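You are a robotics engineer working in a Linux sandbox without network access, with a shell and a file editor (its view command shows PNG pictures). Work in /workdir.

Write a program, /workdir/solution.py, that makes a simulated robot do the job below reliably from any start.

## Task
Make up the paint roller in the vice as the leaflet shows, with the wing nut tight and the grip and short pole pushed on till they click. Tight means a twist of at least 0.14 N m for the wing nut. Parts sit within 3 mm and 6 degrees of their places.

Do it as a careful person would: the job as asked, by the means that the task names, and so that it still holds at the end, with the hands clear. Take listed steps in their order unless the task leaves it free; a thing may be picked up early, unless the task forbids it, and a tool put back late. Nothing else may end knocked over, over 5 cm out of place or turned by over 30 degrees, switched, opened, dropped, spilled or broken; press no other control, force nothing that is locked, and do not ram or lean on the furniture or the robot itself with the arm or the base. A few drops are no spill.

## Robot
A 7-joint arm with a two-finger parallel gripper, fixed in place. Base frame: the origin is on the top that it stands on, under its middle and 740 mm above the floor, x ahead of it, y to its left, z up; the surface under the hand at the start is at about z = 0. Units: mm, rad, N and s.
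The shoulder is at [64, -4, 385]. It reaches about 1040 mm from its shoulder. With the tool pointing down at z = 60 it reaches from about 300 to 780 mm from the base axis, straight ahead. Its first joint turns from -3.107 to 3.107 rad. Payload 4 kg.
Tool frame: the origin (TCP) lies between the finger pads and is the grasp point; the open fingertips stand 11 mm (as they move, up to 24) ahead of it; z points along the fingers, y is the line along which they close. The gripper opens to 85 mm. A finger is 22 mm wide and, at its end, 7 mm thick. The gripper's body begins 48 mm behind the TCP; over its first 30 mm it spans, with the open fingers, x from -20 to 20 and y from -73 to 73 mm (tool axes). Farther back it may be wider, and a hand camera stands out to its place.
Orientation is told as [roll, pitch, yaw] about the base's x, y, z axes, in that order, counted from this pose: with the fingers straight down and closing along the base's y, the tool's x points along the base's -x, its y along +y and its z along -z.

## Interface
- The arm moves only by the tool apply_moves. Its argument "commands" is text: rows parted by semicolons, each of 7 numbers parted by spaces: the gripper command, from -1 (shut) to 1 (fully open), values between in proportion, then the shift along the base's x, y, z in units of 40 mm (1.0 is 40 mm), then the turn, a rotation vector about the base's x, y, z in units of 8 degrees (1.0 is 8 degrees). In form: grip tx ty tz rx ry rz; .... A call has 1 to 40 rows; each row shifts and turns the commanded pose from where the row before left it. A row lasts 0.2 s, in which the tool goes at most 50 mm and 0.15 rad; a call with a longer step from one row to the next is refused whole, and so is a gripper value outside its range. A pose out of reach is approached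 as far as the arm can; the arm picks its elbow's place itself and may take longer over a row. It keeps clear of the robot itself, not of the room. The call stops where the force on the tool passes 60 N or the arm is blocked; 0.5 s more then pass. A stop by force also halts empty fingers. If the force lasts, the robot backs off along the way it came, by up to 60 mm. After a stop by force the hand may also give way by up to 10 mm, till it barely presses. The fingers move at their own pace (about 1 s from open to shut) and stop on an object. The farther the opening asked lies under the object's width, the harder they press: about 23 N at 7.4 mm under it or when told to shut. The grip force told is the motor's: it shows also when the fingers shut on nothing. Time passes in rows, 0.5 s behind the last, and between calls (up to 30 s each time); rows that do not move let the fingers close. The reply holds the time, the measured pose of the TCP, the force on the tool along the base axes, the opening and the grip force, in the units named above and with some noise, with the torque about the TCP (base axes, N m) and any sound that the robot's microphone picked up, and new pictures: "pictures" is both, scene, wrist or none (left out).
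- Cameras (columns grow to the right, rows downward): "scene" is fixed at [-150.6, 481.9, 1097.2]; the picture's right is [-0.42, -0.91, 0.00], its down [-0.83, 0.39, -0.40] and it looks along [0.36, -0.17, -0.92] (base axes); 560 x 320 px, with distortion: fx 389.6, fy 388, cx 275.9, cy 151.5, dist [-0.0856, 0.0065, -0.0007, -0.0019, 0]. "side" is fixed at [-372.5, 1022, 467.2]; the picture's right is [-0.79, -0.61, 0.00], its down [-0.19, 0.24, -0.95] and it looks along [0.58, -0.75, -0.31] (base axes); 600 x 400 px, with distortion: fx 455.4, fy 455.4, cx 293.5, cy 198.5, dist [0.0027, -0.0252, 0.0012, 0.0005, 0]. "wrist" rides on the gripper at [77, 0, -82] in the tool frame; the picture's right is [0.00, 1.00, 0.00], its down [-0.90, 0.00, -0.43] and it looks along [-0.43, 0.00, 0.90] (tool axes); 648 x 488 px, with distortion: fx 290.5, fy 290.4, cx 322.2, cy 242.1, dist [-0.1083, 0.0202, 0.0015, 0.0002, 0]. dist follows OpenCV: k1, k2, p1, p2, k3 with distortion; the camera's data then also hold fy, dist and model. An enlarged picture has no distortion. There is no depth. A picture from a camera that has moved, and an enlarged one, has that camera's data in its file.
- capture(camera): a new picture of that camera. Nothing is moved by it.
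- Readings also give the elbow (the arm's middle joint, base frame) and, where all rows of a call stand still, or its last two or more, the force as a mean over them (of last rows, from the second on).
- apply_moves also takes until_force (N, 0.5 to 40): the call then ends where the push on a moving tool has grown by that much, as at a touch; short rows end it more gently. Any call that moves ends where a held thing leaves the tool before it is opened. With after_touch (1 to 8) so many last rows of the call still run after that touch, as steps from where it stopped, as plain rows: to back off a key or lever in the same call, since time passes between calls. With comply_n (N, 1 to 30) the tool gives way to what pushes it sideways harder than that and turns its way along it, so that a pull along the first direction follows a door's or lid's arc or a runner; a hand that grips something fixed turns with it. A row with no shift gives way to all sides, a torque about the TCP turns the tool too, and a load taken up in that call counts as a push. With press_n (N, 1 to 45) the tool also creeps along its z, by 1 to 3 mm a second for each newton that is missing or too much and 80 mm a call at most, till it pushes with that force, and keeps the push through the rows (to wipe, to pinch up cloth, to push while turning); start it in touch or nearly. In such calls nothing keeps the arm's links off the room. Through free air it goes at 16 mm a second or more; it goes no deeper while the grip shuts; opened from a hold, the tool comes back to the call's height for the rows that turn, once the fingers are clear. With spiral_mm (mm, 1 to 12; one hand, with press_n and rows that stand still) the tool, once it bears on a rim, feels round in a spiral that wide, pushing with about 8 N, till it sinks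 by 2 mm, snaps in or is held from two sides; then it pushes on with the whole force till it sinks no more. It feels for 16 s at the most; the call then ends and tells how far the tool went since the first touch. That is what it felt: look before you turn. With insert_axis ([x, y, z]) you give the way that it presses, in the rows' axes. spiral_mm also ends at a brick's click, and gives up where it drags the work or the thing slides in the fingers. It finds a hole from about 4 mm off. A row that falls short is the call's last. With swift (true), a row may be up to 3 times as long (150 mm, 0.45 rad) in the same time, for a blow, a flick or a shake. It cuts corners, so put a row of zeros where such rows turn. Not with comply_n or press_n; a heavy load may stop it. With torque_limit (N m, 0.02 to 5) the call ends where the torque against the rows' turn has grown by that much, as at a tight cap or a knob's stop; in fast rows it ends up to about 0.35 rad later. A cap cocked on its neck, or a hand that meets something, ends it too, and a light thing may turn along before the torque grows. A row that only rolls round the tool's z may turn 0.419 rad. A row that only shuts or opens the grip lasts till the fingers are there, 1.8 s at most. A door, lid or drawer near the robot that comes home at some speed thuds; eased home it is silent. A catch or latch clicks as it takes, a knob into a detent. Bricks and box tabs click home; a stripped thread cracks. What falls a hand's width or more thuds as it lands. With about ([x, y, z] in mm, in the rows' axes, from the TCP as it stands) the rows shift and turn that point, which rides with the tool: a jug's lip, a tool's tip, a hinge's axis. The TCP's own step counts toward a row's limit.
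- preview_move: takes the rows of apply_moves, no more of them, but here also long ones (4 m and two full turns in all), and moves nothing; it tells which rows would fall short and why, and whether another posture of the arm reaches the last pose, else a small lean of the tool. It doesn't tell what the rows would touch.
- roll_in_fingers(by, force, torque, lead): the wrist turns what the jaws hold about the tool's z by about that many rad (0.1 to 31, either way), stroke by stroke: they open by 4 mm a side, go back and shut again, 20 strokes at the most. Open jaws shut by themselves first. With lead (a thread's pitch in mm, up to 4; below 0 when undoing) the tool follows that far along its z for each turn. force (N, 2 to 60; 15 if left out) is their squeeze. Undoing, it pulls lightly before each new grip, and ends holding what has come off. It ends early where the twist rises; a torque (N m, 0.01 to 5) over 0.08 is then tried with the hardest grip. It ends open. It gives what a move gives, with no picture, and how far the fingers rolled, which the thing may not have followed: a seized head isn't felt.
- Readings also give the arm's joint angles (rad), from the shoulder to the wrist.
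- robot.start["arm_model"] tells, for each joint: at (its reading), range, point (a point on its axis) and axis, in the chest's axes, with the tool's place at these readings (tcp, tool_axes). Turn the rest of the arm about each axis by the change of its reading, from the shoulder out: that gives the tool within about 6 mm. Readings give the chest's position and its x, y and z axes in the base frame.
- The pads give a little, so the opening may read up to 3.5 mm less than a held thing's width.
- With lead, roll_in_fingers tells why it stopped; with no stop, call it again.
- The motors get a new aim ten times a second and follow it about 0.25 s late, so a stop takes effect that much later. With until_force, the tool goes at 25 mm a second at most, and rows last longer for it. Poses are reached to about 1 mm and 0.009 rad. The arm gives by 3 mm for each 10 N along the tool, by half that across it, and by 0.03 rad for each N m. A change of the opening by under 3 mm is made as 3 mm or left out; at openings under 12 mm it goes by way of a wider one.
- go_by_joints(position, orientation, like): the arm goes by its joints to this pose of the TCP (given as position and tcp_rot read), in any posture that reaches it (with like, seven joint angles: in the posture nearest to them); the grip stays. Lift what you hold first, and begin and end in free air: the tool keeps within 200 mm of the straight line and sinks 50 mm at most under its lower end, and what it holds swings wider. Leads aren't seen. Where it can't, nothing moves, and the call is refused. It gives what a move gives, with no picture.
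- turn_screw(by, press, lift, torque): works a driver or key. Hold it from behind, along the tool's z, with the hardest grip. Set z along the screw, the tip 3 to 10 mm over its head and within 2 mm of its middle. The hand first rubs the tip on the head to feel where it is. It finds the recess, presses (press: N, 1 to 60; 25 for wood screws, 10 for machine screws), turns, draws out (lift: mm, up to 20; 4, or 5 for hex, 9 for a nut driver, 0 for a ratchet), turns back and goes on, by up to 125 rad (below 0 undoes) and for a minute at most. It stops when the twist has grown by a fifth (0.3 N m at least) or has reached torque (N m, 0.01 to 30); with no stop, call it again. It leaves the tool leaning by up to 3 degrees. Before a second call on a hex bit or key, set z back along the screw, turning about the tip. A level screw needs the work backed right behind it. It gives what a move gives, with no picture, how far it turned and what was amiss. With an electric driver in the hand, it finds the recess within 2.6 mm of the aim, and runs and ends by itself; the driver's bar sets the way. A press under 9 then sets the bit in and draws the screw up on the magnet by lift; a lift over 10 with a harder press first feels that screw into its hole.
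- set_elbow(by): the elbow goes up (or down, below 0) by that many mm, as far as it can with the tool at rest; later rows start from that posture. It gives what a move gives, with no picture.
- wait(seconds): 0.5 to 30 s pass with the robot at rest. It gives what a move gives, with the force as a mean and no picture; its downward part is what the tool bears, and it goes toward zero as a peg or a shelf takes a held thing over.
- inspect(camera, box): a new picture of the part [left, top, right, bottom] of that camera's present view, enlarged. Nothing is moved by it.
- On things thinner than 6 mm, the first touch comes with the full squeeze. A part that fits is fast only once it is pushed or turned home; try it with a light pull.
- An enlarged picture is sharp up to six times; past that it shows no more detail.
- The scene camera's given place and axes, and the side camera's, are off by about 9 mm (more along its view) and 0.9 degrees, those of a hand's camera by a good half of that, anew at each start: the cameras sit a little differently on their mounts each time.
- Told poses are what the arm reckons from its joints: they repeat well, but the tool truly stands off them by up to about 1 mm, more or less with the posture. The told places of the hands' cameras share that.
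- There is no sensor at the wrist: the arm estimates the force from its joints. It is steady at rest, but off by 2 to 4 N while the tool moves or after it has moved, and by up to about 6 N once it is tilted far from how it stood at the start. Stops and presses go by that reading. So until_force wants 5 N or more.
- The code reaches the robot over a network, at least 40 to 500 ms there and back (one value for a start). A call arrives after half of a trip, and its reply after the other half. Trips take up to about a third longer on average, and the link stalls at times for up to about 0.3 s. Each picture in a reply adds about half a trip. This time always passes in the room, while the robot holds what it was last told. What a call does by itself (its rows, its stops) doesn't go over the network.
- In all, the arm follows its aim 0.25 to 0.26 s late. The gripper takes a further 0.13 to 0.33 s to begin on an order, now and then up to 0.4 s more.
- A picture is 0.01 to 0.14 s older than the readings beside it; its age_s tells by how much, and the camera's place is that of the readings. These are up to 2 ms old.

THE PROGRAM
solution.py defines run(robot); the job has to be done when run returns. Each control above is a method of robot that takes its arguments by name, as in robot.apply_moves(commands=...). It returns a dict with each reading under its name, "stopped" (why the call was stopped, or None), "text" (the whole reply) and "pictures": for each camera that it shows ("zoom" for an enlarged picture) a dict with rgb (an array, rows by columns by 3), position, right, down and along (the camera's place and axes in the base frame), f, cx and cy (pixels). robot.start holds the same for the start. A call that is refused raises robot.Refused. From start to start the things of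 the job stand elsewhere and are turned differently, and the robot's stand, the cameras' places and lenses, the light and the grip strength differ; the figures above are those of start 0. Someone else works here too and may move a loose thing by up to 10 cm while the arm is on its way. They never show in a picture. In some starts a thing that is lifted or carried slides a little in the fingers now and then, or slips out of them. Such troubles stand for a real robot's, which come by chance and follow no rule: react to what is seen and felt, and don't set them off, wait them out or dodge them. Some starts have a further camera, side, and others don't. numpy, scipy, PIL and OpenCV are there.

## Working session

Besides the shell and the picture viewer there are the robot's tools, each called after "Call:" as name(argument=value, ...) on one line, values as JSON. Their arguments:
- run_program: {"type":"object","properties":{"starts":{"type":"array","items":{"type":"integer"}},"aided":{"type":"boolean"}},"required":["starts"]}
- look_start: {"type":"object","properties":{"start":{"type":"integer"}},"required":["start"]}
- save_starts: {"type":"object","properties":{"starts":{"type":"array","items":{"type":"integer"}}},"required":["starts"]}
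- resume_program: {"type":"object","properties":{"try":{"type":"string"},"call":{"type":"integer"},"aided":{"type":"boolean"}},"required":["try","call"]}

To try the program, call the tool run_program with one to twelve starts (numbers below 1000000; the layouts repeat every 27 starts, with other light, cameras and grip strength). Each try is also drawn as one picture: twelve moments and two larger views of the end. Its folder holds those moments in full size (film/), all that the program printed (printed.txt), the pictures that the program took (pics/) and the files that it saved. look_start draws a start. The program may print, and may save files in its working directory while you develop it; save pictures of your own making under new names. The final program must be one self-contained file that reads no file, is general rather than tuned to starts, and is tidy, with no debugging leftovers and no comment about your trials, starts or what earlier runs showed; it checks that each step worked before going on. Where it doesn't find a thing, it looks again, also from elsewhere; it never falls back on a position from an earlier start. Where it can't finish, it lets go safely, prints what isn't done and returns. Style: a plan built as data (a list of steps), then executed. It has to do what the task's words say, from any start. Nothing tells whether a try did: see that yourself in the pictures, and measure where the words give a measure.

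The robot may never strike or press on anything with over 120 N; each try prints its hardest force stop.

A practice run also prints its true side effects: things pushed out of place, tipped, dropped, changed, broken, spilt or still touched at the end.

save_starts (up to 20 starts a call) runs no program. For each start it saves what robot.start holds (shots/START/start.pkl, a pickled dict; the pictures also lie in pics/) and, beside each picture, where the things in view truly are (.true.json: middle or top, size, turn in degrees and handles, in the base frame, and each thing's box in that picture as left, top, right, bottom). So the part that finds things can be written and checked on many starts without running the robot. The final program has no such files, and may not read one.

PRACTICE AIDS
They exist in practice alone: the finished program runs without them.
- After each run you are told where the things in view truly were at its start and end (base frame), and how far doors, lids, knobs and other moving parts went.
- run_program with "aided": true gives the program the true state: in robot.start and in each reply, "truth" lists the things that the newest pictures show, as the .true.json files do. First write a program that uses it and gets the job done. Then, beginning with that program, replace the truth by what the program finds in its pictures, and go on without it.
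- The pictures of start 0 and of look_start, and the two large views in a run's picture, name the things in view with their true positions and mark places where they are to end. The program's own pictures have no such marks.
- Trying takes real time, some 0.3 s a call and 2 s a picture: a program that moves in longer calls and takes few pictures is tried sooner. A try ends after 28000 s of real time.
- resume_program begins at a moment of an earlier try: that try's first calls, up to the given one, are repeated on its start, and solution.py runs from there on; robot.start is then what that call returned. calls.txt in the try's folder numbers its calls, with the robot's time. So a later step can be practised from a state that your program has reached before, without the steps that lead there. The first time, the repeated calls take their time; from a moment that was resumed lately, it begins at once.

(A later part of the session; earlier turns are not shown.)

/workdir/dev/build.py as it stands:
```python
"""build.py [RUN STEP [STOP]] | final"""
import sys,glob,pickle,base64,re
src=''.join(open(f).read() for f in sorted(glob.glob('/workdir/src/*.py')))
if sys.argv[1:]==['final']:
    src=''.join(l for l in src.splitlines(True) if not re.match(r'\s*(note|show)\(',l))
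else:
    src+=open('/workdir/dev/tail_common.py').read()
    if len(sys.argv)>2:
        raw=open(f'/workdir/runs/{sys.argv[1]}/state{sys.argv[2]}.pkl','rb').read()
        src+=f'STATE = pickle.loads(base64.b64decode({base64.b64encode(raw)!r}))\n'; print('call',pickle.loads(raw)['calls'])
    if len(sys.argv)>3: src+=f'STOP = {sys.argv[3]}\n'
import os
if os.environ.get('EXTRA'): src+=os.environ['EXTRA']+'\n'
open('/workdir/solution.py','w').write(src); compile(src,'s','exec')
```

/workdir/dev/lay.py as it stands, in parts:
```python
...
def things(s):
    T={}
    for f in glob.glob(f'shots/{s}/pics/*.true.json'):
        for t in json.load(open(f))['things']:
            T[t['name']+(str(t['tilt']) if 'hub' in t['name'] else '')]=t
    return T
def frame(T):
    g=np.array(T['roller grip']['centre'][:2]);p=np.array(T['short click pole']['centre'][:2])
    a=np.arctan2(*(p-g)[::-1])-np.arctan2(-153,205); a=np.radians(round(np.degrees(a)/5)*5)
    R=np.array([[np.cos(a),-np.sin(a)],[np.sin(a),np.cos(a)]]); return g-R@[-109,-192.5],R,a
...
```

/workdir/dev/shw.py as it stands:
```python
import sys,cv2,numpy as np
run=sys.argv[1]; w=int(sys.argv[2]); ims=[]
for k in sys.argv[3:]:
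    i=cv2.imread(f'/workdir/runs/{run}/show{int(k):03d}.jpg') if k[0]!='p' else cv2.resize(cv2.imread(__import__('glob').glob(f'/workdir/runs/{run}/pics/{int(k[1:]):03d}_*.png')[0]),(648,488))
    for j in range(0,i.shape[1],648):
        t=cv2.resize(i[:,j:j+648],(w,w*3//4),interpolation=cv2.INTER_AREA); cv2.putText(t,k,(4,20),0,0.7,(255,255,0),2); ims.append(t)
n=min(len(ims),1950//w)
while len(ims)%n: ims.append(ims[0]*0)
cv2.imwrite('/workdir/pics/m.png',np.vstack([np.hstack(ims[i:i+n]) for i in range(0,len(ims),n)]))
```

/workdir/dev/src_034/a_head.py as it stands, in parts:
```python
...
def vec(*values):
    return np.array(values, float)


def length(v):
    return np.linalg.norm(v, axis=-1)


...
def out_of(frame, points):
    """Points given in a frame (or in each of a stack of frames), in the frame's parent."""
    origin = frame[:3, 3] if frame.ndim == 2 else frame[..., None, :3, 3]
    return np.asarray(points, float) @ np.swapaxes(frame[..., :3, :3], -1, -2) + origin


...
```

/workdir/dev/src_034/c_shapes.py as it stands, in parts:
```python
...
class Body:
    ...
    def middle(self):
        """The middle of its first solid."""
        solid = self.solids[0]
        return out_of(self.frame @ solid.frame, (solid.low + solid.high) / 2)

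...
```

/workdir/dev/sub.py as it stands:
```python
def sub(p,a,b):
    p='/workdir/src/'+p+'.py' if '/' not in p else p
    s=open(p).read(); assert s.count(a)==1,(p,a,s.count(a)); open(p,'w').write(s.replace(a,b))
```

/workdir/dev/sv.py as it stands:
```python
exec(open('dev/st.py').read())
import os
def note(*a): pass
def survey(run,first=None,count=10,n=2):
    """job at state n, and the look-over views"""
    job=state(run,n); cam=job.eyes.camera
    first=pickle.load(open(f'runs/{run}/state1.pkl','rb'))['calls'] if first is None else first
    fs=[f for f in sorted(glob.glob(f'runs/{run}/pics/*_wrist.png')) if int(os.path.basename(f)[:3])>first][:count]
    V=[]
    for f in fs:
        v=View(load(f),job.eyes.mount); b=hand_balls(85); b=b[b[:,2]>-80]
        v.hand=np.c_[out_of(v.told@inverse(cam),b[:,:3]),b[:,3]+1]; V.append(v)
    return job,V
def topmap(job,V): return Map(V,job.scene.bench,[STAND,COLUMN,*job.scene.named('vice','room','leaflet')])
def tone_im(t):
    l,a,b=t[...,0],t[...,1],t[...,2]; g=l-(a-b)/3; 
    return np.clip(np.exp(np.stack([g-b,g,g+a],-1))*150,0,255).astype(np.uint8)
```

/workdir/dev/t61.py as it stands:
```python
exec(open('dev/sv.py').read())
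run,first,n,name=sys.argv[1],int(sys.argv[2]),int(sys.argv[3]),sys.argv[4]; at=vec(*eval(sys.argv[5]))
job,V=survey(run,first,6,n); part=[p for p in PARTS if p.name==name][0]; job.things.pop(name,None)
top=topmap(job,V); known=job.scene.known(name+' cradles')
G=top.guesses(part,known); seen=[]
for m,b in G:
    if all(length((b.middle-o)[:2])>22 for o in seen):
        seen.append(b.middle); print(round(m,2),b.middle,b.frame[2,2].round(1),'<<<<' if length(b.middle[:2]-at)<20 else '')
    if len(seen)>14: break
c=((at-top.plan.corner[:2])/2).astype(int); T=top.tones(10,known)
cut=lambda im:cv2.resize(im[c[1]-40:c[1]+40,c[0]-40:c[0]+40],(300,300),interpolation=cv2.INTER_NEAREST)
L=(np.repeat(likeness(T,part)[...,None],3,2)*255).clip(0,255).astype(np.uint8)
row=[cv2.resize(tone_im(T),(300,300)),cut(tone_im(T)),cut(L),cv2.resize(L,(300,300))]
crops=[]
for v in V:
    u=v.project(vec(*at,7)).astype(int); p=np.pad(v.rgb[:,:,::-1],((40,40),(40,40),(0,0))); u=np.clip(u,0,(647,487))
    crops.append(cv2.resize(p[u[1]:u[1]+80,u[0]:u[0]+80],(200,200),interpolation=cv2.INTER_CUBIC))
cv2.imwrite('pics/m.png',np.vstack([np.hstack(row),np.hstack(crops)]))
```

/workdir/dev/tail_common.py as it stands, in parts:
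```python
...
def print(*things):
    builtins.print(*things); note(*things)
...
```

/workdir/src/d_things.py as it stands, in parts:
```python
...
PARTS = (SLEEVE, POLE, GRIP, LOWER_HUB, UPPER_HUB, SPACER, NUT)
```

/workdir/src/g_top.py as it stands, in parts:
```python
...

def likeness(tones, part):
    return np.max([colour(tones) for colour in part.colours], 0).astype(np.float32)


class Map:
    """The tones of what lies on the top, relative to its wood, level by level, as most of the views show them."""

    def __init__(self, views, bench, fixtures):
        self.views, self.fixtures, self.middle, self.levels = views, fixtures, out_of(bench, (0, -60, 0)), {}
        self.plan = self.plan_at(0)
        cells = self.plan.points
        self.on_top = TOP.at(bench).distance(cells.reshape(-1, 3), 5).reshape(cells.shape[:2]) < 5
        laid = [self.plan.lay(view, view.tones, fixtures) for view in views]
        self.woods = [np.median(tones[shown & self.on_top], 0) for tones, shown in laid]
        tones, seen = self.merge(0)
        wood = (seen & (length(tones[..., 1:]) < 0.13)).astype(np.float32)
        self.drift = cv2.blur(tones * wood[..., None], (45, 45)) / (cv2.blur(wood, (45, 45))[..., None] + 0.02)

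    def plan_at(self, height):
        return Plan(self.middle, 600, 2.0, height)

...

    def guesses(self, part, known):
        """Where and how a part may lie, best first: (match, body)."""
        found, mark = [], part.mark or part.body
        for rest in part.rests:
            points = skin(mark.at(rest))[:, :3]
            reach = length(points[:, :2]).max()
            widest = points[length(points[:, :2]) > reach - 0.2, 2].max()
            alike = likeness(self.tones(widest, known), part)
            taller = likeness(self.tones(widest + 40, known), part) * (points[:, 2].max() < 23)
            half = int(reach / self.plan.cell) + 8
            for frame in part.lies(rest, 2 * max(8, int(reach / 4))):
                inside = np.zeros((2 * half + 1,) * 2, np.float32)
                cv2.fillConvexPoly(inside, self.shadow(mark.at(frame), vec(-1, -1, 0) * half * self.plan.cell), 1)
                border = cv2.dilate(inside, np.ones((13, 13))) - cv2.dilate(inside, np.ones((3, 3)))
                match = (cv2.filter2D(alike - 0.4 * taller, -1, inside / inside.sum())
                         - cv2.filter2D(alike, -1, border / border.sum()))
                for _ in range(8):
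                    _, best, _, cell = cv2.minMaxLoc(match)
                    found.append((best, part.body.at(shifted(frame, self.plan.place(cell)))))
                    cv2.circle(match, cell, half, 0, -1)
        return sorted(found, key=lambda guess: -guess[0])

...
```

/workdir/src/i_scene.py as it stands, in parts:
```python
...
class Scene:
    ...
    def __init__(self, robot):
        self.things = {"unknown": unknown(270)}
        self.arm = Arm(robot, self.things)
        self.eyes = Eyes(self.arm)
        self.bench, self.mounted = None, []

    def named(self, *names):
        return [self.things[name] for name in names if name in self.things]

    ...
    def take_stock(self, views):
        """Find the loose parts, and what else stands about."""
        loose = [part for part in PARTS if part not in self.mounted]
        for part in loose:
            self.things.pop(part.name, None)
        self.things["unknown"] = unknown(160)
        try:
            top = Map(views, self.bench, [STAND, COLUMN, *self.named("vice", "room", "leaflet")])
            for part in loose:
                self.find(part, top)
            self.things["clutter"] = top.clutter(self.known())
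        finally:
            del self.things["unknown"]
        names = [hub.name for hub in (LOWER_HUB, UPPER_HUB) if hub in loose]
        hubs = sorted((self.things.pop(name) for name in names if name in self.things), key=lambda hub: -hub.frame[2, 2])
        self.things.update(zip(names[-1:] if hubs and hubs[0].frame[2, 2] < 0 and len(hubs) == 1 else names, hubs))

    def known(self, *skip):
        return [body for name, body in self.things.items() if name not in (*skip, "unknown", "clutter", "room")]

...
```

```bash
cd /workdir; python3 dev/t61.py 034_start84 385 7 "wing nut" "(440,358)"; grep -n "examine wing\|Trouble" runs/034_start84/log.txt | sed -n 1,24p
```

```text
0.76 [195.93 876.32   7.  ] 0.0 
0.73 [128.01  92.4    8.05] 1.0 
0.73 [412.01 -43.6    8.05] 1.0 
0.7 [200.01 942.4    8.05] 1.0 
0.68 [408.74 835.27   7.  ] 0.0 
0.67 [348.74 835.27   7.  ] 0.0 
0.67 [-119.99  234.4     8.05] 1.0 
0.65 [346.96 894.4    7.  ] 0.0 
0.63 [ 198.01 1006.4     8.05] 1.0 
0.6 [194.01 234.4    8.05] 1.0 
0.55 [490.01  44.4    8.05] 1.0 
0.54 [ 267.06 1038.4     7.  ] 0.0 
0.53 [268.01 950.4    8.05] 1.0 
0.53 [399.29 893.53   7.  ] 0.0 
0.53 [ 402.96 1038.4     7.  ] 0.0 
19:[584s c94] examine wing nut [379.73 384.52   7.  ] [-0.18 -0.98  0.  ] 0.65 [0.6, 0.59, 0.19, 0.16, 0.16, 0.09]
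29:[669s c122] Trouble, trying to put the spacer on the axle: the spacer is no longer where it was seen.
42:[1051s c203] examine wing nut [379.79 384.56   7.  ] [-0.17 -0.99  0.  ] 0.64 [0.56, 0.53, 0.17, 0.17, 0.15, 0.12]
104:[1336s c377] Trouble, trying to put the wing nut on the axle: dropped for practice.
111:[1619s c433] examine wing nut [199.02 878.4    7.  ] [-0.9  -0.43  0.  ] 0.09 [0.08, 0.07, 0.07, 0.07, 0.07, 0.05]
113:[1640s c440] examine wing nut [409.85 -39.18   7.  ] [ 0.88 -0.48  0.  ] 0.05 [0.04, 0.03, 0.03, 0.03, 0.03, 0.03]
115:[1741s c449] examine wing nut [406.32 837.54   7.  ] [-1.    0.01  0.  ] 0.13 [0.11, 0.11, 0.08, 0.08, 0.07, 0.07]
117:[1823s c455] examine wing nut [197.73 944.14   8.05] [0. 0. 1.] 0.11 [0.09, 0.09, 0.07, 0.07, 0.06, 0.06]
119:[1879s c464] examine wing nut [340.43 883.86   7.  ] [-0.55 -0.84  0.  ] 0.09 [0.07, 0.06, 0.06, 0.06, 0.06, 0.06]
121:[1925s c470] examine wing nut [ 200.62 1005.62   13.95] [-0. -0. -1.] 0.11 [0.1, 0.09, 0.09, 0.09, 0.06, 0.05]
124:[1933s c470] Trouble, trying to put the wing nut on the axle: the wing nut is not to be found.
131:[2028s c521] examine wing nut [416.11 -40.7    7.  ] [-0.87  0.49  0.  ] 0.03 [0.04, 0.03, 0.02, 0.02, 0.02, 0.02]
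133:[2062s c531] examine wing nut [340.81 886.25  13.95] [-0.  0. -1.] 0.1 [0.07, 0.07, 0.07, 0.07, 0.06, 0.06]
135:[2099s c537] examine wing nut [198.81 873.47   7.  ] [-0.89 -0.46  0.  ] 0.1 [0.05, 0.05, 0.05, 0.05, 0.04, 0.04]
137:[2143s c543] examine wing nut [334.45 831.49   7.  ] [0.68 0.73 0.  ] 0.1 [0.1, 0.09, 0.08, 0.08, 0.08, 0.06]
139:[2190s c549] examine wing nut [402.48 823.46   7.  ] [ 0.47 -0.88  0.  ] 0.13 [0.08, 0.08, 0.08, 0.07, 0.07, 0.06]
141:[2200s c552] examine wing nut [198.44 943.99   8.05] [0. 0. 1.] 0.1 [0.08, 0.08, 0.08, 0.07, 0.05, 0.05]
144:[2204s c552] Trouble, trying to put the wing nut on the axle: the wing nut is not to be found.
151:[2313s c604] examine wing nut [ 190.59 1003.68    7.  ] [ 0.93 -0.37  0.  ] 0.08 [0.06, 0.06, 0.06, 0.06, 0.04, 0.04]
153:[2348s c613] examine wing nut [340.92 885.98  13.95] [-0.  0. -1.] 0.1 [0.07, 0.06, 0.06, 0.05, 0.05, 0.05]
155:[2380s c619] examine wing nut [333.36 831.08   7.  ] [-1.    0.05  0.  ] 0.08 [0.08, 0.07, 0.07, 0.07, 0.06, 0.06]
157:[2408s c625] examine wing nut [ 209.95 1044.17    7.  ] [-0.93  0.37  0.  ] 0.18 [0.15, 0.14, 0.14, 0.14, 0.13, 0.13]
159:[2440s c632] examine wing nut [199.5  873.97   7.  ] [-0.89 -0.45  0.  ] 0.08 [0.06, 0.05, 0.05, 0.05, 0.05, 0.04]
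161:[2468s c638] examine wing nut [203.39 934.04   7.  ] [1.  0.1 0. ] 0.14 [0.13, 0.08, 0.05, 0.05, 0.04, 0.04]
```

View /workdir/pics/m.png

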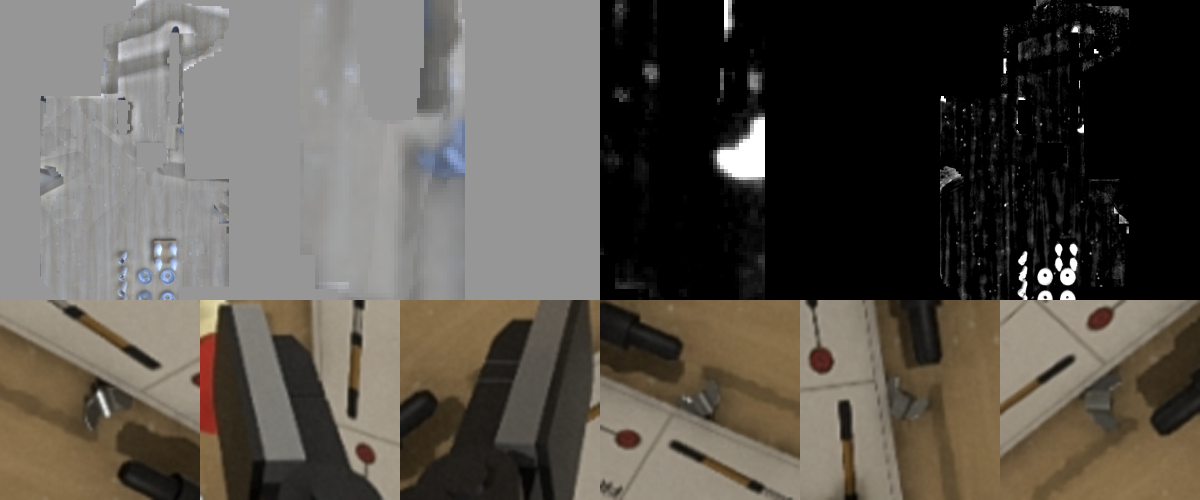

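```bash
cd /workdir; cat > /tmp/e.py <<'E'
exec(open('dev/sub.py').read())
sub('g_top','''    """The tones of what lies on the top, relative to its wood, level by level, as most of the views show them."""

    def __init__(self, views, bench, fixtures):
        self.views, self.fixtures, self.middle, self.levels = views, fixtures, out_of(bench, (0, -60, 0)), {}
        self.plan = self.plan_at(0)
''','''    """The tones of what lies on the top, relative to its wood, level by level, as most of the views show them.

    usual: an earlier map, and the bodies in it that account for all the parts."""

    def __init__(self, views, bench, fixtures, usual=None):
        self.views, self.fixtures, self.middle, self.levels = views, fixtures, out_of(bench, (0, -60, 0)), {}
        self.plan, self.usual = self.plan_at(0), usual
''')
sub('g_top','''def likeness(tones, part):
    return np.max([colour(tones) for colour in part.colours], 0).astype(np.float32)


''','')
sub('g_top','''    def guesses(self, part, known):''','''    def likeness(self, part, height, known):
        """How much each cell of a level looks like the part; less where it has always looked so."""
        tones = self.tones(height, known)
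        alike = np.max([colour(tones) for colour in part.colours], 0).astype(np.float32)
        if self.usual:
            earlier, bodies = self.usual
            alike -= 0.7 * np.minimum(alike, cv2.dilate(earlier.likeness(part, height, bodies), np.ones((5, 5))))
        return alike

    def guesses(self, part, known):''')
sub('g_top','likeness(self.tones(widest, known), part)','self.likeness(part, widest, known)')
sub('g_top','likeness(self.tones(widest + 40, known), part)','self.likeness(part, widest + 40, known)')
sub('i_scene','''self.bench, self.mounted = None, []''','''self.bench, self.usual, self.mounted = None, None, []''')
sub('i_scene','''*self.named("vice", "room", "leaflet")])''','''*self.named("vice", "room", "leaflet")], self.usual)''')
sub('i_scene','''            del self.things["unknown"]
        names =''','''            del self.things["unknown"]
        if not self.usual and all(part.name in self.things for part in loose):
            self.usual = top, self.known()
        names =''')
E
python3 /tmp/e.py; grep -n "likeness" src/*.py; cat > dev/t65.py <<'E'
exec(open('dev/sv.py').read())
run,first,n,name=sys.argv[1],int(sys.argv[2]),int(sys.argv[3]),sys.argv[4]; at=vec(*eval(sys.argv[5]))
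j0,V0=survey(run); usual=(topmap(j0,V0),j0.scene.known())
job,V=survey(run,first,6,n); part=[p for p in PARTS if p.name==name][0]; job.things.pop(name,None)
top=topmap(job,V); top.usual=usual; known=job.scene.known(name+' cradles')
G=top.guesses(part,known); seen=[]
for m,b in G:
    if all(length((b.middle-o)[:2])>22 for o in seen):
        seen.append(b.middle); print(round(m,2),b.middle,b.frame[2,2].round(1),'<<<<' if length(b.middle[:2]-at)<20 else '')
    if len(seen)>9: break
E
python3 dev/t65.py 034_start84 385 7 "wing nut" "(440,358)"
```

```text
src/g_top.py:46:            likeness = cv2.matchTemplate(layers[second][0][y - wide:y + wide + 1, x - wide:x + wide + 1],
src/g_top.py:48:            _, best, _, (column, row) = cv2.minMaxLoc(likeness)
src/g_top.py:51:            peak = likeness[row - 1:row + 2, column - 1:column + 2].astype(float)
src/g_top.py:138:    def likeness(self, part, height, known):
src/g_top.py:144:            alike -= 0.7 * np.minimum(alike, cv2.dilate(earlier.likeness(part, height, bodies), np.ones((5, 5))))
src/g_top.py:154:            alike = self.likeness(part, widest, known)
src/g_top.py:155:            taller = self.likeness(part, widest + 40, known) * (points[:, 2].max() < 23)
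0.64 [-115.99  238.4     8.05] 1.0 
0.61 [128.01  92.4    8.05] 1.0 
0.56 [490.01  44.4    8.05] 1.0 
0.5 [438.01 356.4    8.05] 1.0 <<<<
0.4 [595.93 722.49   7.  ] 0.0 
0.38 [620.01 764.4    8.05] 1.0 
0.36 [126.01 120.4    8.05] 1.0 
0.28 [568.01 682.4    8.05] 1.0 
0.25 [ 566.01 -120.65    7.  ] 0.0 
0.24 [195.29 879.27   7.  ] 0.0 
```

```bash
cd /workdir; EXTRA="DROPS = 2" python3 dev/build.py
```

```text
(no output)
```

Call:
run_program(starts=[93,94,108,109,110,111,112,113,114,115,116,118], aided=true)

```text
start 93: the program ran to its end; ended at 1837 s after 709 calls; force stops 0; side effects: none; picture: runs/035_start93/film.png
truly, at the start (base frame, mm): 
truly, at the end (base frame, mm): spacer bush middle [259.0, 401.0, 60.0], turned 112.0 degrees; roller hub middle [260.0, 401.0, 79.0], turned -153.0 degrees; fleece sleeve middle [260.0, 401.0, 148.0], turned -39.0 degrees; roller hub middle [260.0, 401.0, 217.0], turned -23.0 degrees; wing nut middle [260.0, 400.0, 243.0], turned -166.0 degrees; roller grip middle [260.0, 229.0, 148.0], turned 0.0 degrees; short click pole middle [260.0, 22.0, 148.0], turned 180.0 degrees
Trouble, trying to put the sleeve on the lower hub: dropped for practice.
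Trouble, trying to put the upper hub in the sleeve: dropped for practice.
The roller is made up.

start 94: the program ran to its end; ended at 1836 s after 711 calls; force stops 0; side effects: none; picture: runs/035_start94/film.png
truly, at the start (base frame, mm): spacer bush middle [228.0, 439.0, 5.0], turned -32.0 degrees; roller hub middle [212.0, 366.0, 14.0], turned -63.0 degrees; fleece sleeve middle [432.0, 640.0, 75.0], turned 63.0 degrees; roller hub middle [272.0, 592.0, 14.0], turned 130.0 degrees; wing nut middle [339.0, 524.0, 7.0], turned -80.0 degrees; roller grip middle [201.0, 208.0, 30.0], turned -177.0 degrees; short click pole middle [406.0, 55.0, 30.0], turned 180.0 degrees
truly, at the end (base frame, mm): spacer bush middle [310.0, 400.0, 60.0], turned 36.0 degrees; roller hub middle [309.0, 400.0, 79.0], turned 74.0 degrees; fleece sleeve middle [309.0, 400.0, 148.0], turned 4.0 degrees; roller hub middle [309.0, 400.0, 217.0], turned -45.0 degrees; wing nut middle [310.0, 400.0, 243.0], turned -180.0 degrees; roller grip middle [310.0, 229.0, 148.0], turned 0.0 degrees; short click pole middle [310.0, 22.0, 148.0], turned 180.0 degrees
Trouble, trying to put the lower hub on the axle: dropped for practice.
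Trouble, trying to put the sleeve on the lower hub: dropped for practice.
The roller is made up.

start 108: the program ran to its end; ended at 3124 s after 1102 calls; force stops 0; side effects: none; picture: runs/035_start108/film.png
truly, at the start (base frame, mm): spacer bush middle [139.0, 374.0, 5.0], turned 126.0 degrees; roller hub middle [117.0, 487.0, 14.0], turned 20.0 degrees; fleece sleeve middle [263.0, 502.0, 75.0], turned 23.0 degrees; roller hub middle [146.0, 638.0, 14.0], turned 127.0 degrees; wing nut middle [358.0, 379.0, 7.0], turned -168.0 degrees; roller grip middle [151.0, 258.0, 30.0], turned -177.0 degrees; short click pole middle [356.0, 105.0, 30.0], turned -180.0 degrees
truly, at the end (base frame, mm): spacer bush middle [260.0, 450.0, 60.0], turned -22.0 degrees; roller hub middle [260.0, 450.0, 79.0], turned 32.0 degrees; fleece sleeve middle [264.0, 460.0, 166.0], turned 50.0 degrees; roller hub middle [146.0, 638.0, 14.0], turned 127.0 degrees; wing nut middle [358.0, 379.0, 7.0], turned -168.0 degrees; roller grip middle [151.0, 258.0, 30.0], turned -177.0 degrees; short click pole middle [356.0, 105.0, 30.0], turned -180.0 degrees; leaflet middle [503.0, 301.0, 133.0], turned -89.0 degrees
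truly, parts that move: right window turns from 0 (shut) to 40 (open) degrees: 0 at the start, 0 to 0 on the way, 0 at the end
Trouble, trying to put the sleeve on the lower hub: dropped for practice.
Trouble, trying to put the sleeve on the lower hub: the sleeve is not to be found.
Trouble, trying to put the sleeve on the lower hub: the sleeve is not to be found.
Trouble, trying to put the sleeve on the lower hub: the sleeve is not to be found.
Trouble, trying to put the sleeve on the lower hub: the sleeve is not to be found.
Trouble, trying to put the sleeve on the lower hub: the sleeve is not to be found.
Trouble, trying to put the sleeve on the lower hub: the sleeve is not to be found.
Trouble, trying to put the sleeve on the lower hub: the sleeve is not to be found.
Trouble, trying to put the sleeve on the lower hub: the sleeve is not to be found.
Trouble, trying to put the sleeve on the lower hub: the sleeve is not to be found.
Trouble, trying to put the sleeve on the lower hub: the sleeve is not to be found.
Trouble, trying to put the sleeve on the lower hub: the sleeve is not to be found.
Not done: put the sleeve on the lower hub; put the upper hub in the sleeve; put the wing nut on the axle; tighten the wing nut; push the grip on till it clicks; push the pole in till it clicks.

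start 109: the program ran to its end; ended at 597 s after 189 calls; force stops 0; side effects: none; picture: runs/035_start109/film.png
truly, at the start (base frame, mm): 
truly, at the end (base frame, mm): 
Trouble, trying to measure the roller's wire: the roller's wire does not show where it should be.
Trouble, trying to measure the roller's wire: the roller's wire does not show where it should be.
Not done: measure the roller's wire; put the spacer on the axle; put the lower hub on the axle; put the sleeve on the lower hub; put the upper hub in the sleeve; put the wing nut on the axle; tighten the wing nut; push the grip on till it clicks; push the pole in till it clicks.

start 110: the program ran to its end; ended at 2023 s after 697 calls; force stops 0; side effects: none; picture: runs/035_start110/film.png
truly, at the start (base frame, mm): spacer bush middle [68.0, 421.0, 5.0], turned 136.0 degrees; roller hub middle [191.0, 515.0, 14.0], turned 88.0 degrees; fleece sleeve middle [413.0, 606.0, 75.0], turned 39.0 degrees; roller hub middle [214.0, 709.0, 14.0], turned 71.0 degrees; wing nut middle [273.0, 630.0, 7.0], turned 129.0 degrees; roller grip middle [201.0, 308.0, 30.0], turned -177.0 degrees; short click pole middle [406.0, 155.0, 30.0], turned -180.0 degrees
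truly, at the end (base frame, mm): spacer bush middle [310.0, 500.0, 60.0], turned -154.0 degrees; roller hub middle [310.0, 500.0, 79.0], turned -58.0 degrees; fleece sleeve middle [311.0, 500.0, 148.0], turned -71.0 degrees; roller hub middle [310.0, 500.0, 217.0], turned -59.0 degrees; wing nut middle [310.0, 500.0, 243.0], turned -165.0 degrees; roller grip middle [310.0, 329.0, 148.0], turned -180.0 degrees; short click pole middle [311.0, 122.0, 147.0], turned 177.0 degrees
truly, parts that move: right window turns from 0 (shut) to 40 (open) degrees: 0 at the start, 0 to 0 on the way, 0 at the end
Trouble, trying to put the lower hub on the axle: dropped for practice.
Trouble, trying to push the grip on till it clicks: dropped for practice.
The roller is made up.

start 111: the program ran to its end; ended at 4644 s after 1404 calls; force stops 0; side effects: rl bush on the floor; picture: runs/035_start111/film.png
truly, at the start (base frame, mm): spacer bush middle [172.0, 530.0, 5.0], turned -102.0 degrees; roller hub middle [170.0, 655.0, 14.0], turned 159.0 degrees; fleece sleeve middle [376.0, 538.0, 75.0], turned 19.0 degrees; roller hub middle [388.0, 711.0, 14.0], turned 94.0 degrees; wing nut middle [379.0, 381.0, 7.0], turned -11.0 degrees; roller grip middle [201.0, 308.0, 30.0], turned -177.0 degrees; short click pole middle [406.0, 155.0, 30.0], turned -180.0 degrees; leaflet middle [549.0, 339.0, 133.0], turned -91.0 degrees
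truly, at the end (base frame, mm): spacer bush middle [-273.0, 891.0, -731.0], turned -27.0 degrees; roller hub middle [170.0, 655.0, 14.0], turned 159.0 degrees; fleece sleeve middle [376.0, 538.0, 75.0], turned 19.0 degrees; roller hub middle [388.0, 711.0, 14.0], turned 94.0 degrees; wing nut middle [379.0, 381.0, 7.0], turned -11.0 degrees; roller grip middle [201.0, 308.0, 30.0], turned -177.0 degrees; short click pole middle [406.0, 155.0, 30.0], turned -180.0 degrees; leaflet middle [549.0, 339.0, 133.0], turned -91.0 degrees
truly, parts that move: right window turns from 0 (shut) to 40 (open) degrees: 0 at the start, 0 to 0 on the way, 0 at the end
Trouble, trying to put the spacer on the axle: dropped for practice.
Trouble, trying to put the spacer on the axle: the spacer is not to be found.
Trouble, trying to put the spacer on the axle: the spacer is not to be found.
Trouble, trying to put the spacer on the axle: the spacer is not to be found.
Trouble, trying to put the spacer on the axle: the spacer is not to be found.
Trouble, trying to put the spacer on the axle: the spacer is not to be found.
Trouble, trying to put the spacer on the axle: the spacer is not to be found.
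Trouble, trying to put the spacer on the axle: the spacer is not to be found.
Trouble, trying to put the spacer on the axle: the spacer is not to be found.
Trouble, trying to put the spacer on the axle: the spacer is not to be found.
Trouble, trying to put the spacer on the axle: the spacer is not to be found.
Trouble, trying to put the spacer on the axle: the spacer is not to be found.
Not done: put the spacer on the axle; put the lower hub on the axle; put the sleeve on the lower hub; put the upper hub in the sleeve; put the wing nut on the axle; tighten the wing nut; push the grip on till it clicks; push the pole in till it clicks.

start 112: the program ran to its end; ended at 2477 s after 1082 calls; force stops 0; side effects: none; picture: runs/035_start112/film.png
truly, at the start (base frame, mm): spacer bush middle [417.0, 269.0, 5.0], turned -98.0 degrees; roller hub middle [181.0, -19.0, 14.0], turned -46.0 degrees; fleece sleeve middle [362.0, 166.0, 75.0], turned -68.0 degrees; roller hub middle [189.0, 148.0, 14.0], turned 98.0 degrees; wing nut middle [511.0, 63.0, 7.0], turned -93.0 degrees; roller grip middle [419.0, -136.0, 30.0], turned -132.0 degrees; short click pole middle [672.0, -98.0, 30.0], turned -135.0 degrees
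truly, at the end (base frame, mm): spacer bush middle [361.0, 78.0, 60.0], turned 164.0 degrees; roller hub middle [361.0, 78.0, 79.0], turned 32.0 degrees; fleece sleeve middle [361.0, 77.0, 148.0], turned -58.0 degrees; roller hub middle [361.0, 78.0, 217.0], turned 55.0 degrees; wing nut middle [361.0, 78.0, 243.0], turned -1.0 degrees; roller grip middle [481.0, -43.0, 148.0], turned -136.0 degrees; short click pole middle [628.0, -189.0, 148.0], turned -136.0 degrees
Trouble, trying to put the lower hub on the axle: the fingers did not shut on the lower hub.
Trouble, trying to put the upper hub in the sleeve: dropped for practice.
Trouble, trying to put the upper hub in the sleeve: the upper hub does not go onto its rod.
Trouble, trying to put the wing nut on the axle: dropped for practice.
Trouble, trying to put the wing nut on the axle: the fingers did not shut on the wing nut.
The roller is made up.

start 113: the program ran to its end; ended at 2996 s after 968 calls; force stops 0; side effects: none; picture: runs/035_start113/film.png
truly, at the start (base frame, mm): spacer bush middle [351.0, 547.0, 5.0], turned 132.0 degrees; roller hub middle [399.0, 479.0, 14.0], turned -67.0 degrees; fleece sleeve middle [226.0, 458.0, 75.0], turned -96.0 degrees; roller hub middle [298.0, 628.0, 14.0], turned 73.0 degrees; wing nut middle [298.0, 519.0, 7.0], turned -88.0 degrees; roller grip middle [201.0, 208.0, 30.0], turned -177.0 degrees; short click pole middle [406.0, 55.0, 30.0], turned -180.0 degrees
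truly, at the end (base frame, mm): spacer bush middle [310.0, 401.0, 60.0], turned -160.0 degrees; roller hub middle [310.0, 400.0, 79.0], turned 42.0 degrees; fleece sleeve middle [310.0, 400.0, 148.0], turned -125.0 degrees; roller hub middle [616.0, 767.0, 14.0], turned 91.0 degrees; wing nut middle [298.0, 519.0, 7.0], turned -88.0 degrees; roller grip middle [201.0, 208.0, 30.0], turned -177.0 degrees; short click pole middle [406.0, 55.0, 30.0], turned -180.0 degrees
truly, parts that move: right window turns from 0 (shut) to 40 (open) degrees: 0 at the start, 0 to 0 on the way, 0 at the end
Trouble, trying to put the upper hub in the sleeve: the fingers did not shut on the upper hub.
Trouble, trying to put the upper hub in the sleeve: dropped for practice.
Trouble, trying to put the upper hub in the sleeve: the hand cannot get at the upper hub.
Trouble, trying to put the upper hub in the sleeve: the hand cannot get at the upper hub.
Trouble, trying to put the upper hub in the sleeve: the hand cannot get at the upper hub.
Trouble, trying to put the upper hub in the sleeve: the hand cannot get at the upper hub.
Trouble, trying to put the upper hub in the sleeve: the hand cannot get at the upper hub.
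Trouble, trying to put the upper hub in the sleeve: the hand cannot get at the upper hub.
Trouble, trying to put the upper hub in the sleeve: the hand cannot get at the upper hub.
Trouble, trying to put the upper hub in the sleeve: the hand cannot get at the upper hub.
Trouble, trying to put the upper hub in the sleeve: the hand cannot get at the upper hub.
Trouble, trying to put the upper hub in the sleeve: the hand cannot get at the upper hub.
Not done: put the upper hub in the sleeve; put the wing nut on the axle; tighten the wing nut; push the grip on till it clicks; push the pole in till it clicks.

start 114: the program ran to its end; ended at 1708 s after 696 calls; force stops 0; side effects: none; picture: runs/035_start114/film.png
truly, at the start (base frame, mm): spacer bush middle [34.0, 506.0, 5.0], turned 17.0 degrees; roller hub middle [132.0, 688.0, 14.0], turned -65.0 degrees; fleece sleeve middle [356.0, 687.0, 75.0], turned -123.0 degrees; roller hub middle [146.0, 606.0, 14.0], turned 118.0 degrees; wing nut middle [124.0, 536.0, 7.0], turned 21.0 degrees; roller grip middle [101.0, 308.0, 30.0], turned -177.0 degrees; short click pole middle [306.0, 155.0, 30.0], turned -180.0 degrees
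truly, at the end (base frame, mm): spacer bush middle [210.0, 501.0, 60.0], turned 67.0 degrees; roller hub middle [209.0, 500.0, 79.0], turned -106.0 degrees; fleece sleeve middle [209.0, 500.0, 148.0], turned -142.0 degrees; roller hub middle [209.0, 500.0, 217.0], turned -102.0 degrees; wing nut middle [210.0, 500.0, 243.0], turned -164.0 degrees; roller grip middle [210.0, 329.0, 148.0], turned 0.0 degrees; short click pole middle [210.0, 122.0, 148.0], turned 180.0 degrees; leaflet middle [440.0, 327.0, 133.0], turned -90.0 degrees
truly, parts that move: right window turns from 0 (shut) to 40 (open) degrees: 0 at the start, 0 to 0 on the way, 0 at the end
Trouble, trying to put the lower hub on the axle: dropped for practice.
Trouble, trying to push the grip on till it clicks: dropped for practice.
The roller is made up.

start 115: the program ran to its end; ended at 1863 s after 696 calls; force stops 0; side effects: none; picture: runs/035_start115/film.png
truly, at the start (base frame, mm): spacer bush middle [185.0, 374.0, 5.0], turned 160.0 degrees; roller hub middle [504.0, 634.0, 14.0], turned 91.0 degrees; fleece sleeve middle [406.0, 405.0, 75.0], turned 97.0 degrees; roller hub middle [403.0, 555.0, 14.0], turned 116.0 degrees; wing nut middle [304.0, 621.0, 7.0], turned 126.0 degrees; roller grip middle [201.0, 208.0, 30.0], turned -177.0 degrees; short click pole middle [406.0, 55.0, 30.0], turned -180.0 degrees; leaflet middle [564.0, 234.0, 133.0], turned -91.0 degrees
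truly, at the end (base frame, mm): spacer bush middle [310.0, 400.0, 60.0], turned -176.0 degrees; roller hub middle [310.0, 400.0, 79.0], turned -32.0 degrees; fleece sleeve middle [311.0, 400.0, 148.0], turned -148.0 degrees; roller hub middle [310.0, 400.0, 217.0], turned 30.0 degrees; wing nut middle [310.0, 400.0, 243.0], turned -150.0 degrees; roller grip middle [310.0, 229.0, 148.0], turned 0.0 degrees; short click pole middle [310.0, 22.0, 148.0], turned 180.0 degrees
Trouble, trying to put the lower hub on the axle: dropped for practice.
Trouble, trying to push the grip on till it clicks: dropped for practice.
The roller is made up.

start 116: the program ran to its end; ended at 2157 s after 889 calls; force stops 0; side effects: none; picture: runs/035_start116/film.png
truly, at the start (base frame, mm): spacer bush middle [464.0, 668.0, 5.0], turned 72.0 degrees; roller hub middle [235.0, 570.0, 14.0], turned -63.0 degrees; fleece sleeve middle [408.0, 401.0, 75.0], turned -168.0 degrees; roller hub middle [312.0, 646.0, 14.0], turned 116.0 degrees; wing nut middle [65.0, 478.0, 7.0], turned -162.0 degrees; roller grip middle [201.0, 308.0, 30.0], turned -177.0 degrees; short click pole middle [406.0, 155.0, 30.0], turned -180.0 degrees
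truly, at the end (base frame, mm): spacer bush middle [310.0, 501.0, 60.0], turned -88.0 degrees; roller hub middle [310.0, 501.0, 79.0], turned -134.0 degrees; fleece sleeve middle [310.0, 501.0, 148.0], turned 169.0 degrees; roller hub middle [310.0, 501.0, 217.0], turned 150.0 degrees; wing nut middle [310.0, 500.0, 243.0], turned -150.0 degrees; roller grip middle [310.0, 329.0, 148.0], turned 179.0 degrees; short click pole middle [310.0, 122.0, 148.0], turned 179.0 degrees
truly, parts that move: right window turns from 0 (shut) to 40 (open) degrees: 0 at the start, 0 to 0 on the way, 0 at the end
Trouble, trying to put the spacer on the axle: dropped for practice.
Trouble, trying to put the lower hub on the axle: the fingers did not shut on the lower hub.
Trouble, trying to put the sleeve on the lower hub: dropped for practice.
The roller is made up.

start 118: the program ran to its end; ended at 5340 s after 2681 calls; force stops 0; side effects: none; picture: runs/035_start118/film.png
truly, at the start (base frame, mm): spacer bush middle [479.0, 160.0, 5.0], turned 23.0 degrees; roller hub middle [753.0, 78.0, 14.0], turned 0.0 degrees; fleece sleeve middle [395.0, 289.0, 75.0], turned -70.0 degrees; roller hub middle [636.0, 196.0, 14.0], turned 26.0 degrees; wing nut middle [440.0, 32.0, 7.0], turned 171.0 degrees; roller grip middle [359.0, 75.0, 30.0], turned 138.0 degrees; short click pole middle [397.0, -178.0, 30.0], turned 135.0 degrees
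truly, at the end (base frame, mm): spacer bush middle [573.0, 134.0, 60.0], turned -99.0 degrees; roller hub middle [573.0, 134.0, 217.0], turned -106.0 degrees; fleece sleeve middle [574.0, 133.0, 148.0], turned -48.0 degrees; roller hub middle [573.0, 134.0, 79.0], turned 100.0 degrees; wing nut middle [573.0, 134.0, 243.0], turned 179.0 degrees; roller grip middle [452.0, 13.0, 148.0], turned 134.0 degrees; short click pole middle [306.0, -133.0, 145.0], turned 132.0 degrees
truly, parts that move: right window turns from 0 (shut) to 40 (open) degrees: 0 at the start, 0 to 0 on the way, 0 at the end
Trouble, trying to put the spacer on the axle: dropped for practice.
Trouble, trying to put the lower hub on the axle: dropped for practice.
Trouble, trying to put the lower hub on the axle: the lower hub cannot be mounted as it is held.
Trouble, trying to put the wing nut on the axle: the wing nut cannot be mounted as it is held.
Trouble, trying to put the wing nut on the axle: the wing nut lies a little differently now.
Trouble, trying to put the wing nut on the axle: a move ended early: the held thing left the tool; the commanded pose is now the measured one.
Trouble, trying to put the wing nut on the axle: the wing nut cannot be mounted as it is held.
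Trouble, trying to put the wing nut on the axle: a move ended early: the held thing left the tool; the commanded pose is now the measured one.
Trouble, trying to put the wing nut on the axle: the wing nut cannot be mounted as it is held.
Trouble, trying to put the wing nut on the axle: the wing nut is no longer where it was seen.
Trouble, trying to put the wing nut on the axle: the wing nut is not in the fingers as it was.
Trouble, trying to put the wing nut on the axle: the wing nut is no longer where it was seen.
Trouble, trying to push the pole in till it clicks: the pole does not go onto its rod.
Trouble, trying to push the pole in till it clicks: the pole does not go onto its rod.
Trouble, trying to push the pole in till it clicks: the pole does not go onto its rod.
Trouble, trying to push the pole in till it clicks: the pole does not go onto its rod.
Trouble, trying to push the pole in till it clicks: the pole does not go onto its rod.
Trouble, trying to push the pole in till it clicks: the pole does not go onto its rod.
Trouble, trying to push the pole in till it clicks: the pole does not go onto its rod.
The roller is made up.
```

```bash
cd /workdir; cat runs/035_start109/log.txt | cut -c1-220; for s in 112 113 116; do echo == $s; grep -B6 -A1 "did not shut on the .* hub" runs/035_start$s/log.txt | cut -c1-220; done
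```

```text
[0s c0] ==== step 0 find the vice t 0.0
[0s c0] to drop ['pole', 'spacer']
[14s c4] vice [451.83 -25.52  15.  ] [425.16   5.89   9.46] 0.36
[14s c4] ==== step 1 find the parts t 2.9
[124s c46] bench [430.89   8.19  -0.71] 0.39 [-1.28 -2.6   9.61 -0.01 -0.    0.01]
[134s c46] leaflet [ 145.55 -123.06   -0.  ] 0.55
[244s c54] examine sleeve [386.97 267.06  75.  ] [0. 0. 1.] 0.69 [0.3]
          show 1 [386.97 267.06  75.  ] []
[329s c63] examine pole [ 744.09 -168.08   30.  ] [ 0.71 -0.71  0.  ] 0.57 [0.31, 0.08, 0.05, 0.04, 0.04, 0.02]
          show 2 [ 744.09 -168.08   30.  ] []
[393s c71] examine grip [ 490.13 -205.21   30.  ] [ 0.71 -0.71  0.  ] 0.56 [0.52, 0.12, 0.1, 0.09, 0.09, 0.06]
          show 3 [ 490.13 -205.21   30.  ] []
[437s c82] examine lower hub [212.12  87.18  14.  ] [ 0. -0. -1.] 0.87 [0.77, 0.1, 0.1, 0.09, 0.09, 0.08]
          show 4 [212.12  87.18  14.  ] []
[472s c91] examine upper hub [317.07 -52.88  14.  ] [0. 0. 1.] 0.84 [0.16, 0.07, 0.06, 0.06, 0.05, 0.05]
          show 5 [317.07 -52.88  14.  ] []
[519s c99] examine spacer [ 347.44 -124.91    5.05] [0. 0. 1.] 0.81 [0.3, 0.12, 0.11, 0.07, 0.07, 0.07]
          show 6 [ 347.44 -124.91    5.05] []
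[659s c110] examine wing nut [471.07  75.27   7.  ] [ 0.23 -0.97  0.  ] 0.39 [0.33, 0.24, 0.14, 0.12, 0.1, 0.08]
          show 7 [471.07  75.27   7.  ] []
[682s c114] examine wing nut [ 891.45 -306.01    7.  ] [-0.96  0.29  0.  ] 0.05 [0.05, 0.04, 0.04, 0.03, 0.03, 0.02]
          show 8 [ 891.45 -306.01    7.  ] []
[701s c118] examine wing nut [ 532.21 -266.09   13.95] [-0. -0. -1.] 0.03 [0.05, 0.03, 0.03, 0.03, 0.02, 0.02]
          show 9 [ 532.21 -266.09   13.95] []
[838s c129] examine wing nut [  9.24 272.96   7.  ] [0.73 0.68 0.  ] 0.06 [0.05, 0.04, 0.04, 0.04, 0.03, 0.03]
          show 10 [  9.24 272.96   7.  ] []
[965s c136] examine wing nut [-40.73 315.69   7.  ] [0.15 0.99 0.  ] 0.1 [0.07, 0.04, 0.04, 0.04, 0.03, 0.03]
          show 11 [-40.73 315.69   7.  ] []
[1090s c146] examine wing nut [177.26 317.39   7.  ] [-0.15  0.99  0.  ] 0.05 [0.05, 0.05, 0.04, 0.03, 0.03, 0.02]
          show 12 [177.26 317.39   7.  ] []
[1115s c146] ==== step 2 measure the roller's wire t 481.0
[1146s c165] wire [430.62   7.47   0.04] [430.31   7.29 250.24] [ 541.36 -101.33  148.1 ] 0.23
          show 13 [430.44   7.36 147.64] []
[1146s c165] 
[1146s c165] Trouble, trying to measure the roller's wire: the roller's wire does not show where it should be.
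[1168s c184] wire [430.41   7.6    0.32] [430.07   7.45 250.52] [ 541.09 -101.22  148.4 ] 0.17
          show 14 [430.21   7.51 147.92] []
[1168s c184] 
[1168s c184] Trouble, trying to measure the roller's wire: the roller's wire does not show where it should be.
[1168s c184] ==== step 11 let go and take the hand clear t 582.3
[1173s c189] Not done: measure the roller's wire; put the spacer on the axle; put the lower hub on the axle; put the sleeve on the lower hub; put the upper hub in the sleeve; put the wing nut on the axle; tighten the win
[1173s c189] end t 596.6
== 112
[704s c180] ==== step 4 put the lower hub on the axle t 486.9
[725s c180] take lower hub [[-0.64 -0.   -0.77] [15.96 -0.   31.15]] [ 0.    0.   56.38] 2.32
[734s c188] confirm lower hub [180.87 -19.03  14.08] [0.93 0.13 0.08] 0.0 0.82
          show 12 [180.87 -19.03  14.08] [([181.0, -19.0, 14.0], -46.0, 0)]
[739s c197] shut 0.0 [0.11 0.52 0.05] [-0.94  0.47 -2.25]
[741s c201] 
[741s c201] Trouble, trying to put the lower hub on the axle: the fingers did not shut on the lower hub.
[832s c242] examine sleeve [361.9  165.94  75.  ] [0. 0. 1.] 0.78 [0.75]
== 113
[845s c238] ==== step 6 put the upper hub in the sleeve t 669.8
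[849s c238] take upper hub [[ 0. -0.  1.] [-0. -0. 15.]] [ 0.    0.   43.71] 2.19
[857s c246] confirm upper hub [298.88 629.2   14.08] [-0.1  -0.23  0.08] 0.0 0.88
          show 18 [298.88 629.2   14.08] [([298.0, 628.0, 14.0], 73.0, 180)]
[862s c255] shut 0.0 [ 0.17  0.16 -0.12] [ 2.86 -0.9   2.79]
[863s c259] 
[863s c259] Trouble, trying to put the upper hub in the sleeve: the fingers did not shut on the upper hub.
[973s c290] examine pole [406.56  55.83  30.  ] [-0. -1.  0.] 0.62 [0.58, 0.24, 0.07, 0.04, 0.03, 0.03]
== 116
[1142s c262] ==== step 4 put the lower hub on the axle t 715.1
[1163s c262] take lower hub [[-0.64 -0.   -0.77] [15.96 -0.   31.15]] [ 0.    0.   56.38] 2.54
[1168s c268] confirm lower hub [236.06 570.22  13.85] [-0.33  0.08 -0.15] 0.0 0.83
          show 21 [236.06 570.22  13.85] [([235.0, 570.0, 14.0], -63.0, 0)]
[1172s c275] shut 0.0 [0.22 0.05 0.43] [0.47 0.68 1.33]
[1174s c279] 
[1174s c279] Trouble, trying to put the lower hub on the axle: the fingers did not shut on the lower hub.
[1235s c309] examine sleeve [409.17 401.77  75.  ] [0. 0. 1.] 0.81 [0.58]
```

```bash
cd /workdir; ls runs/035_start109/show*jpg; python3 dev/shw.py 035_start109 390 8 9
```

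```text
runs/035_start109/show001.jpg
runs/035_start109/show002.jpg
runs/035_start109/show003.jpg
runs/035_start109/show004.jpg
runs/035_start109/show005.jpg
runs/035_start109/show006.jpg
runs/035_start109/show007.jpg
runs/035_start109/show008.jpg
runs/035_start109/show009.jpg
runs/035_start109/show010.jpg
runs/035_start109/show011.jpg
runs/035_start109/show012.jpg
runs/035_start109/show013.jpg
runs/035_start109/show014.jpg
```

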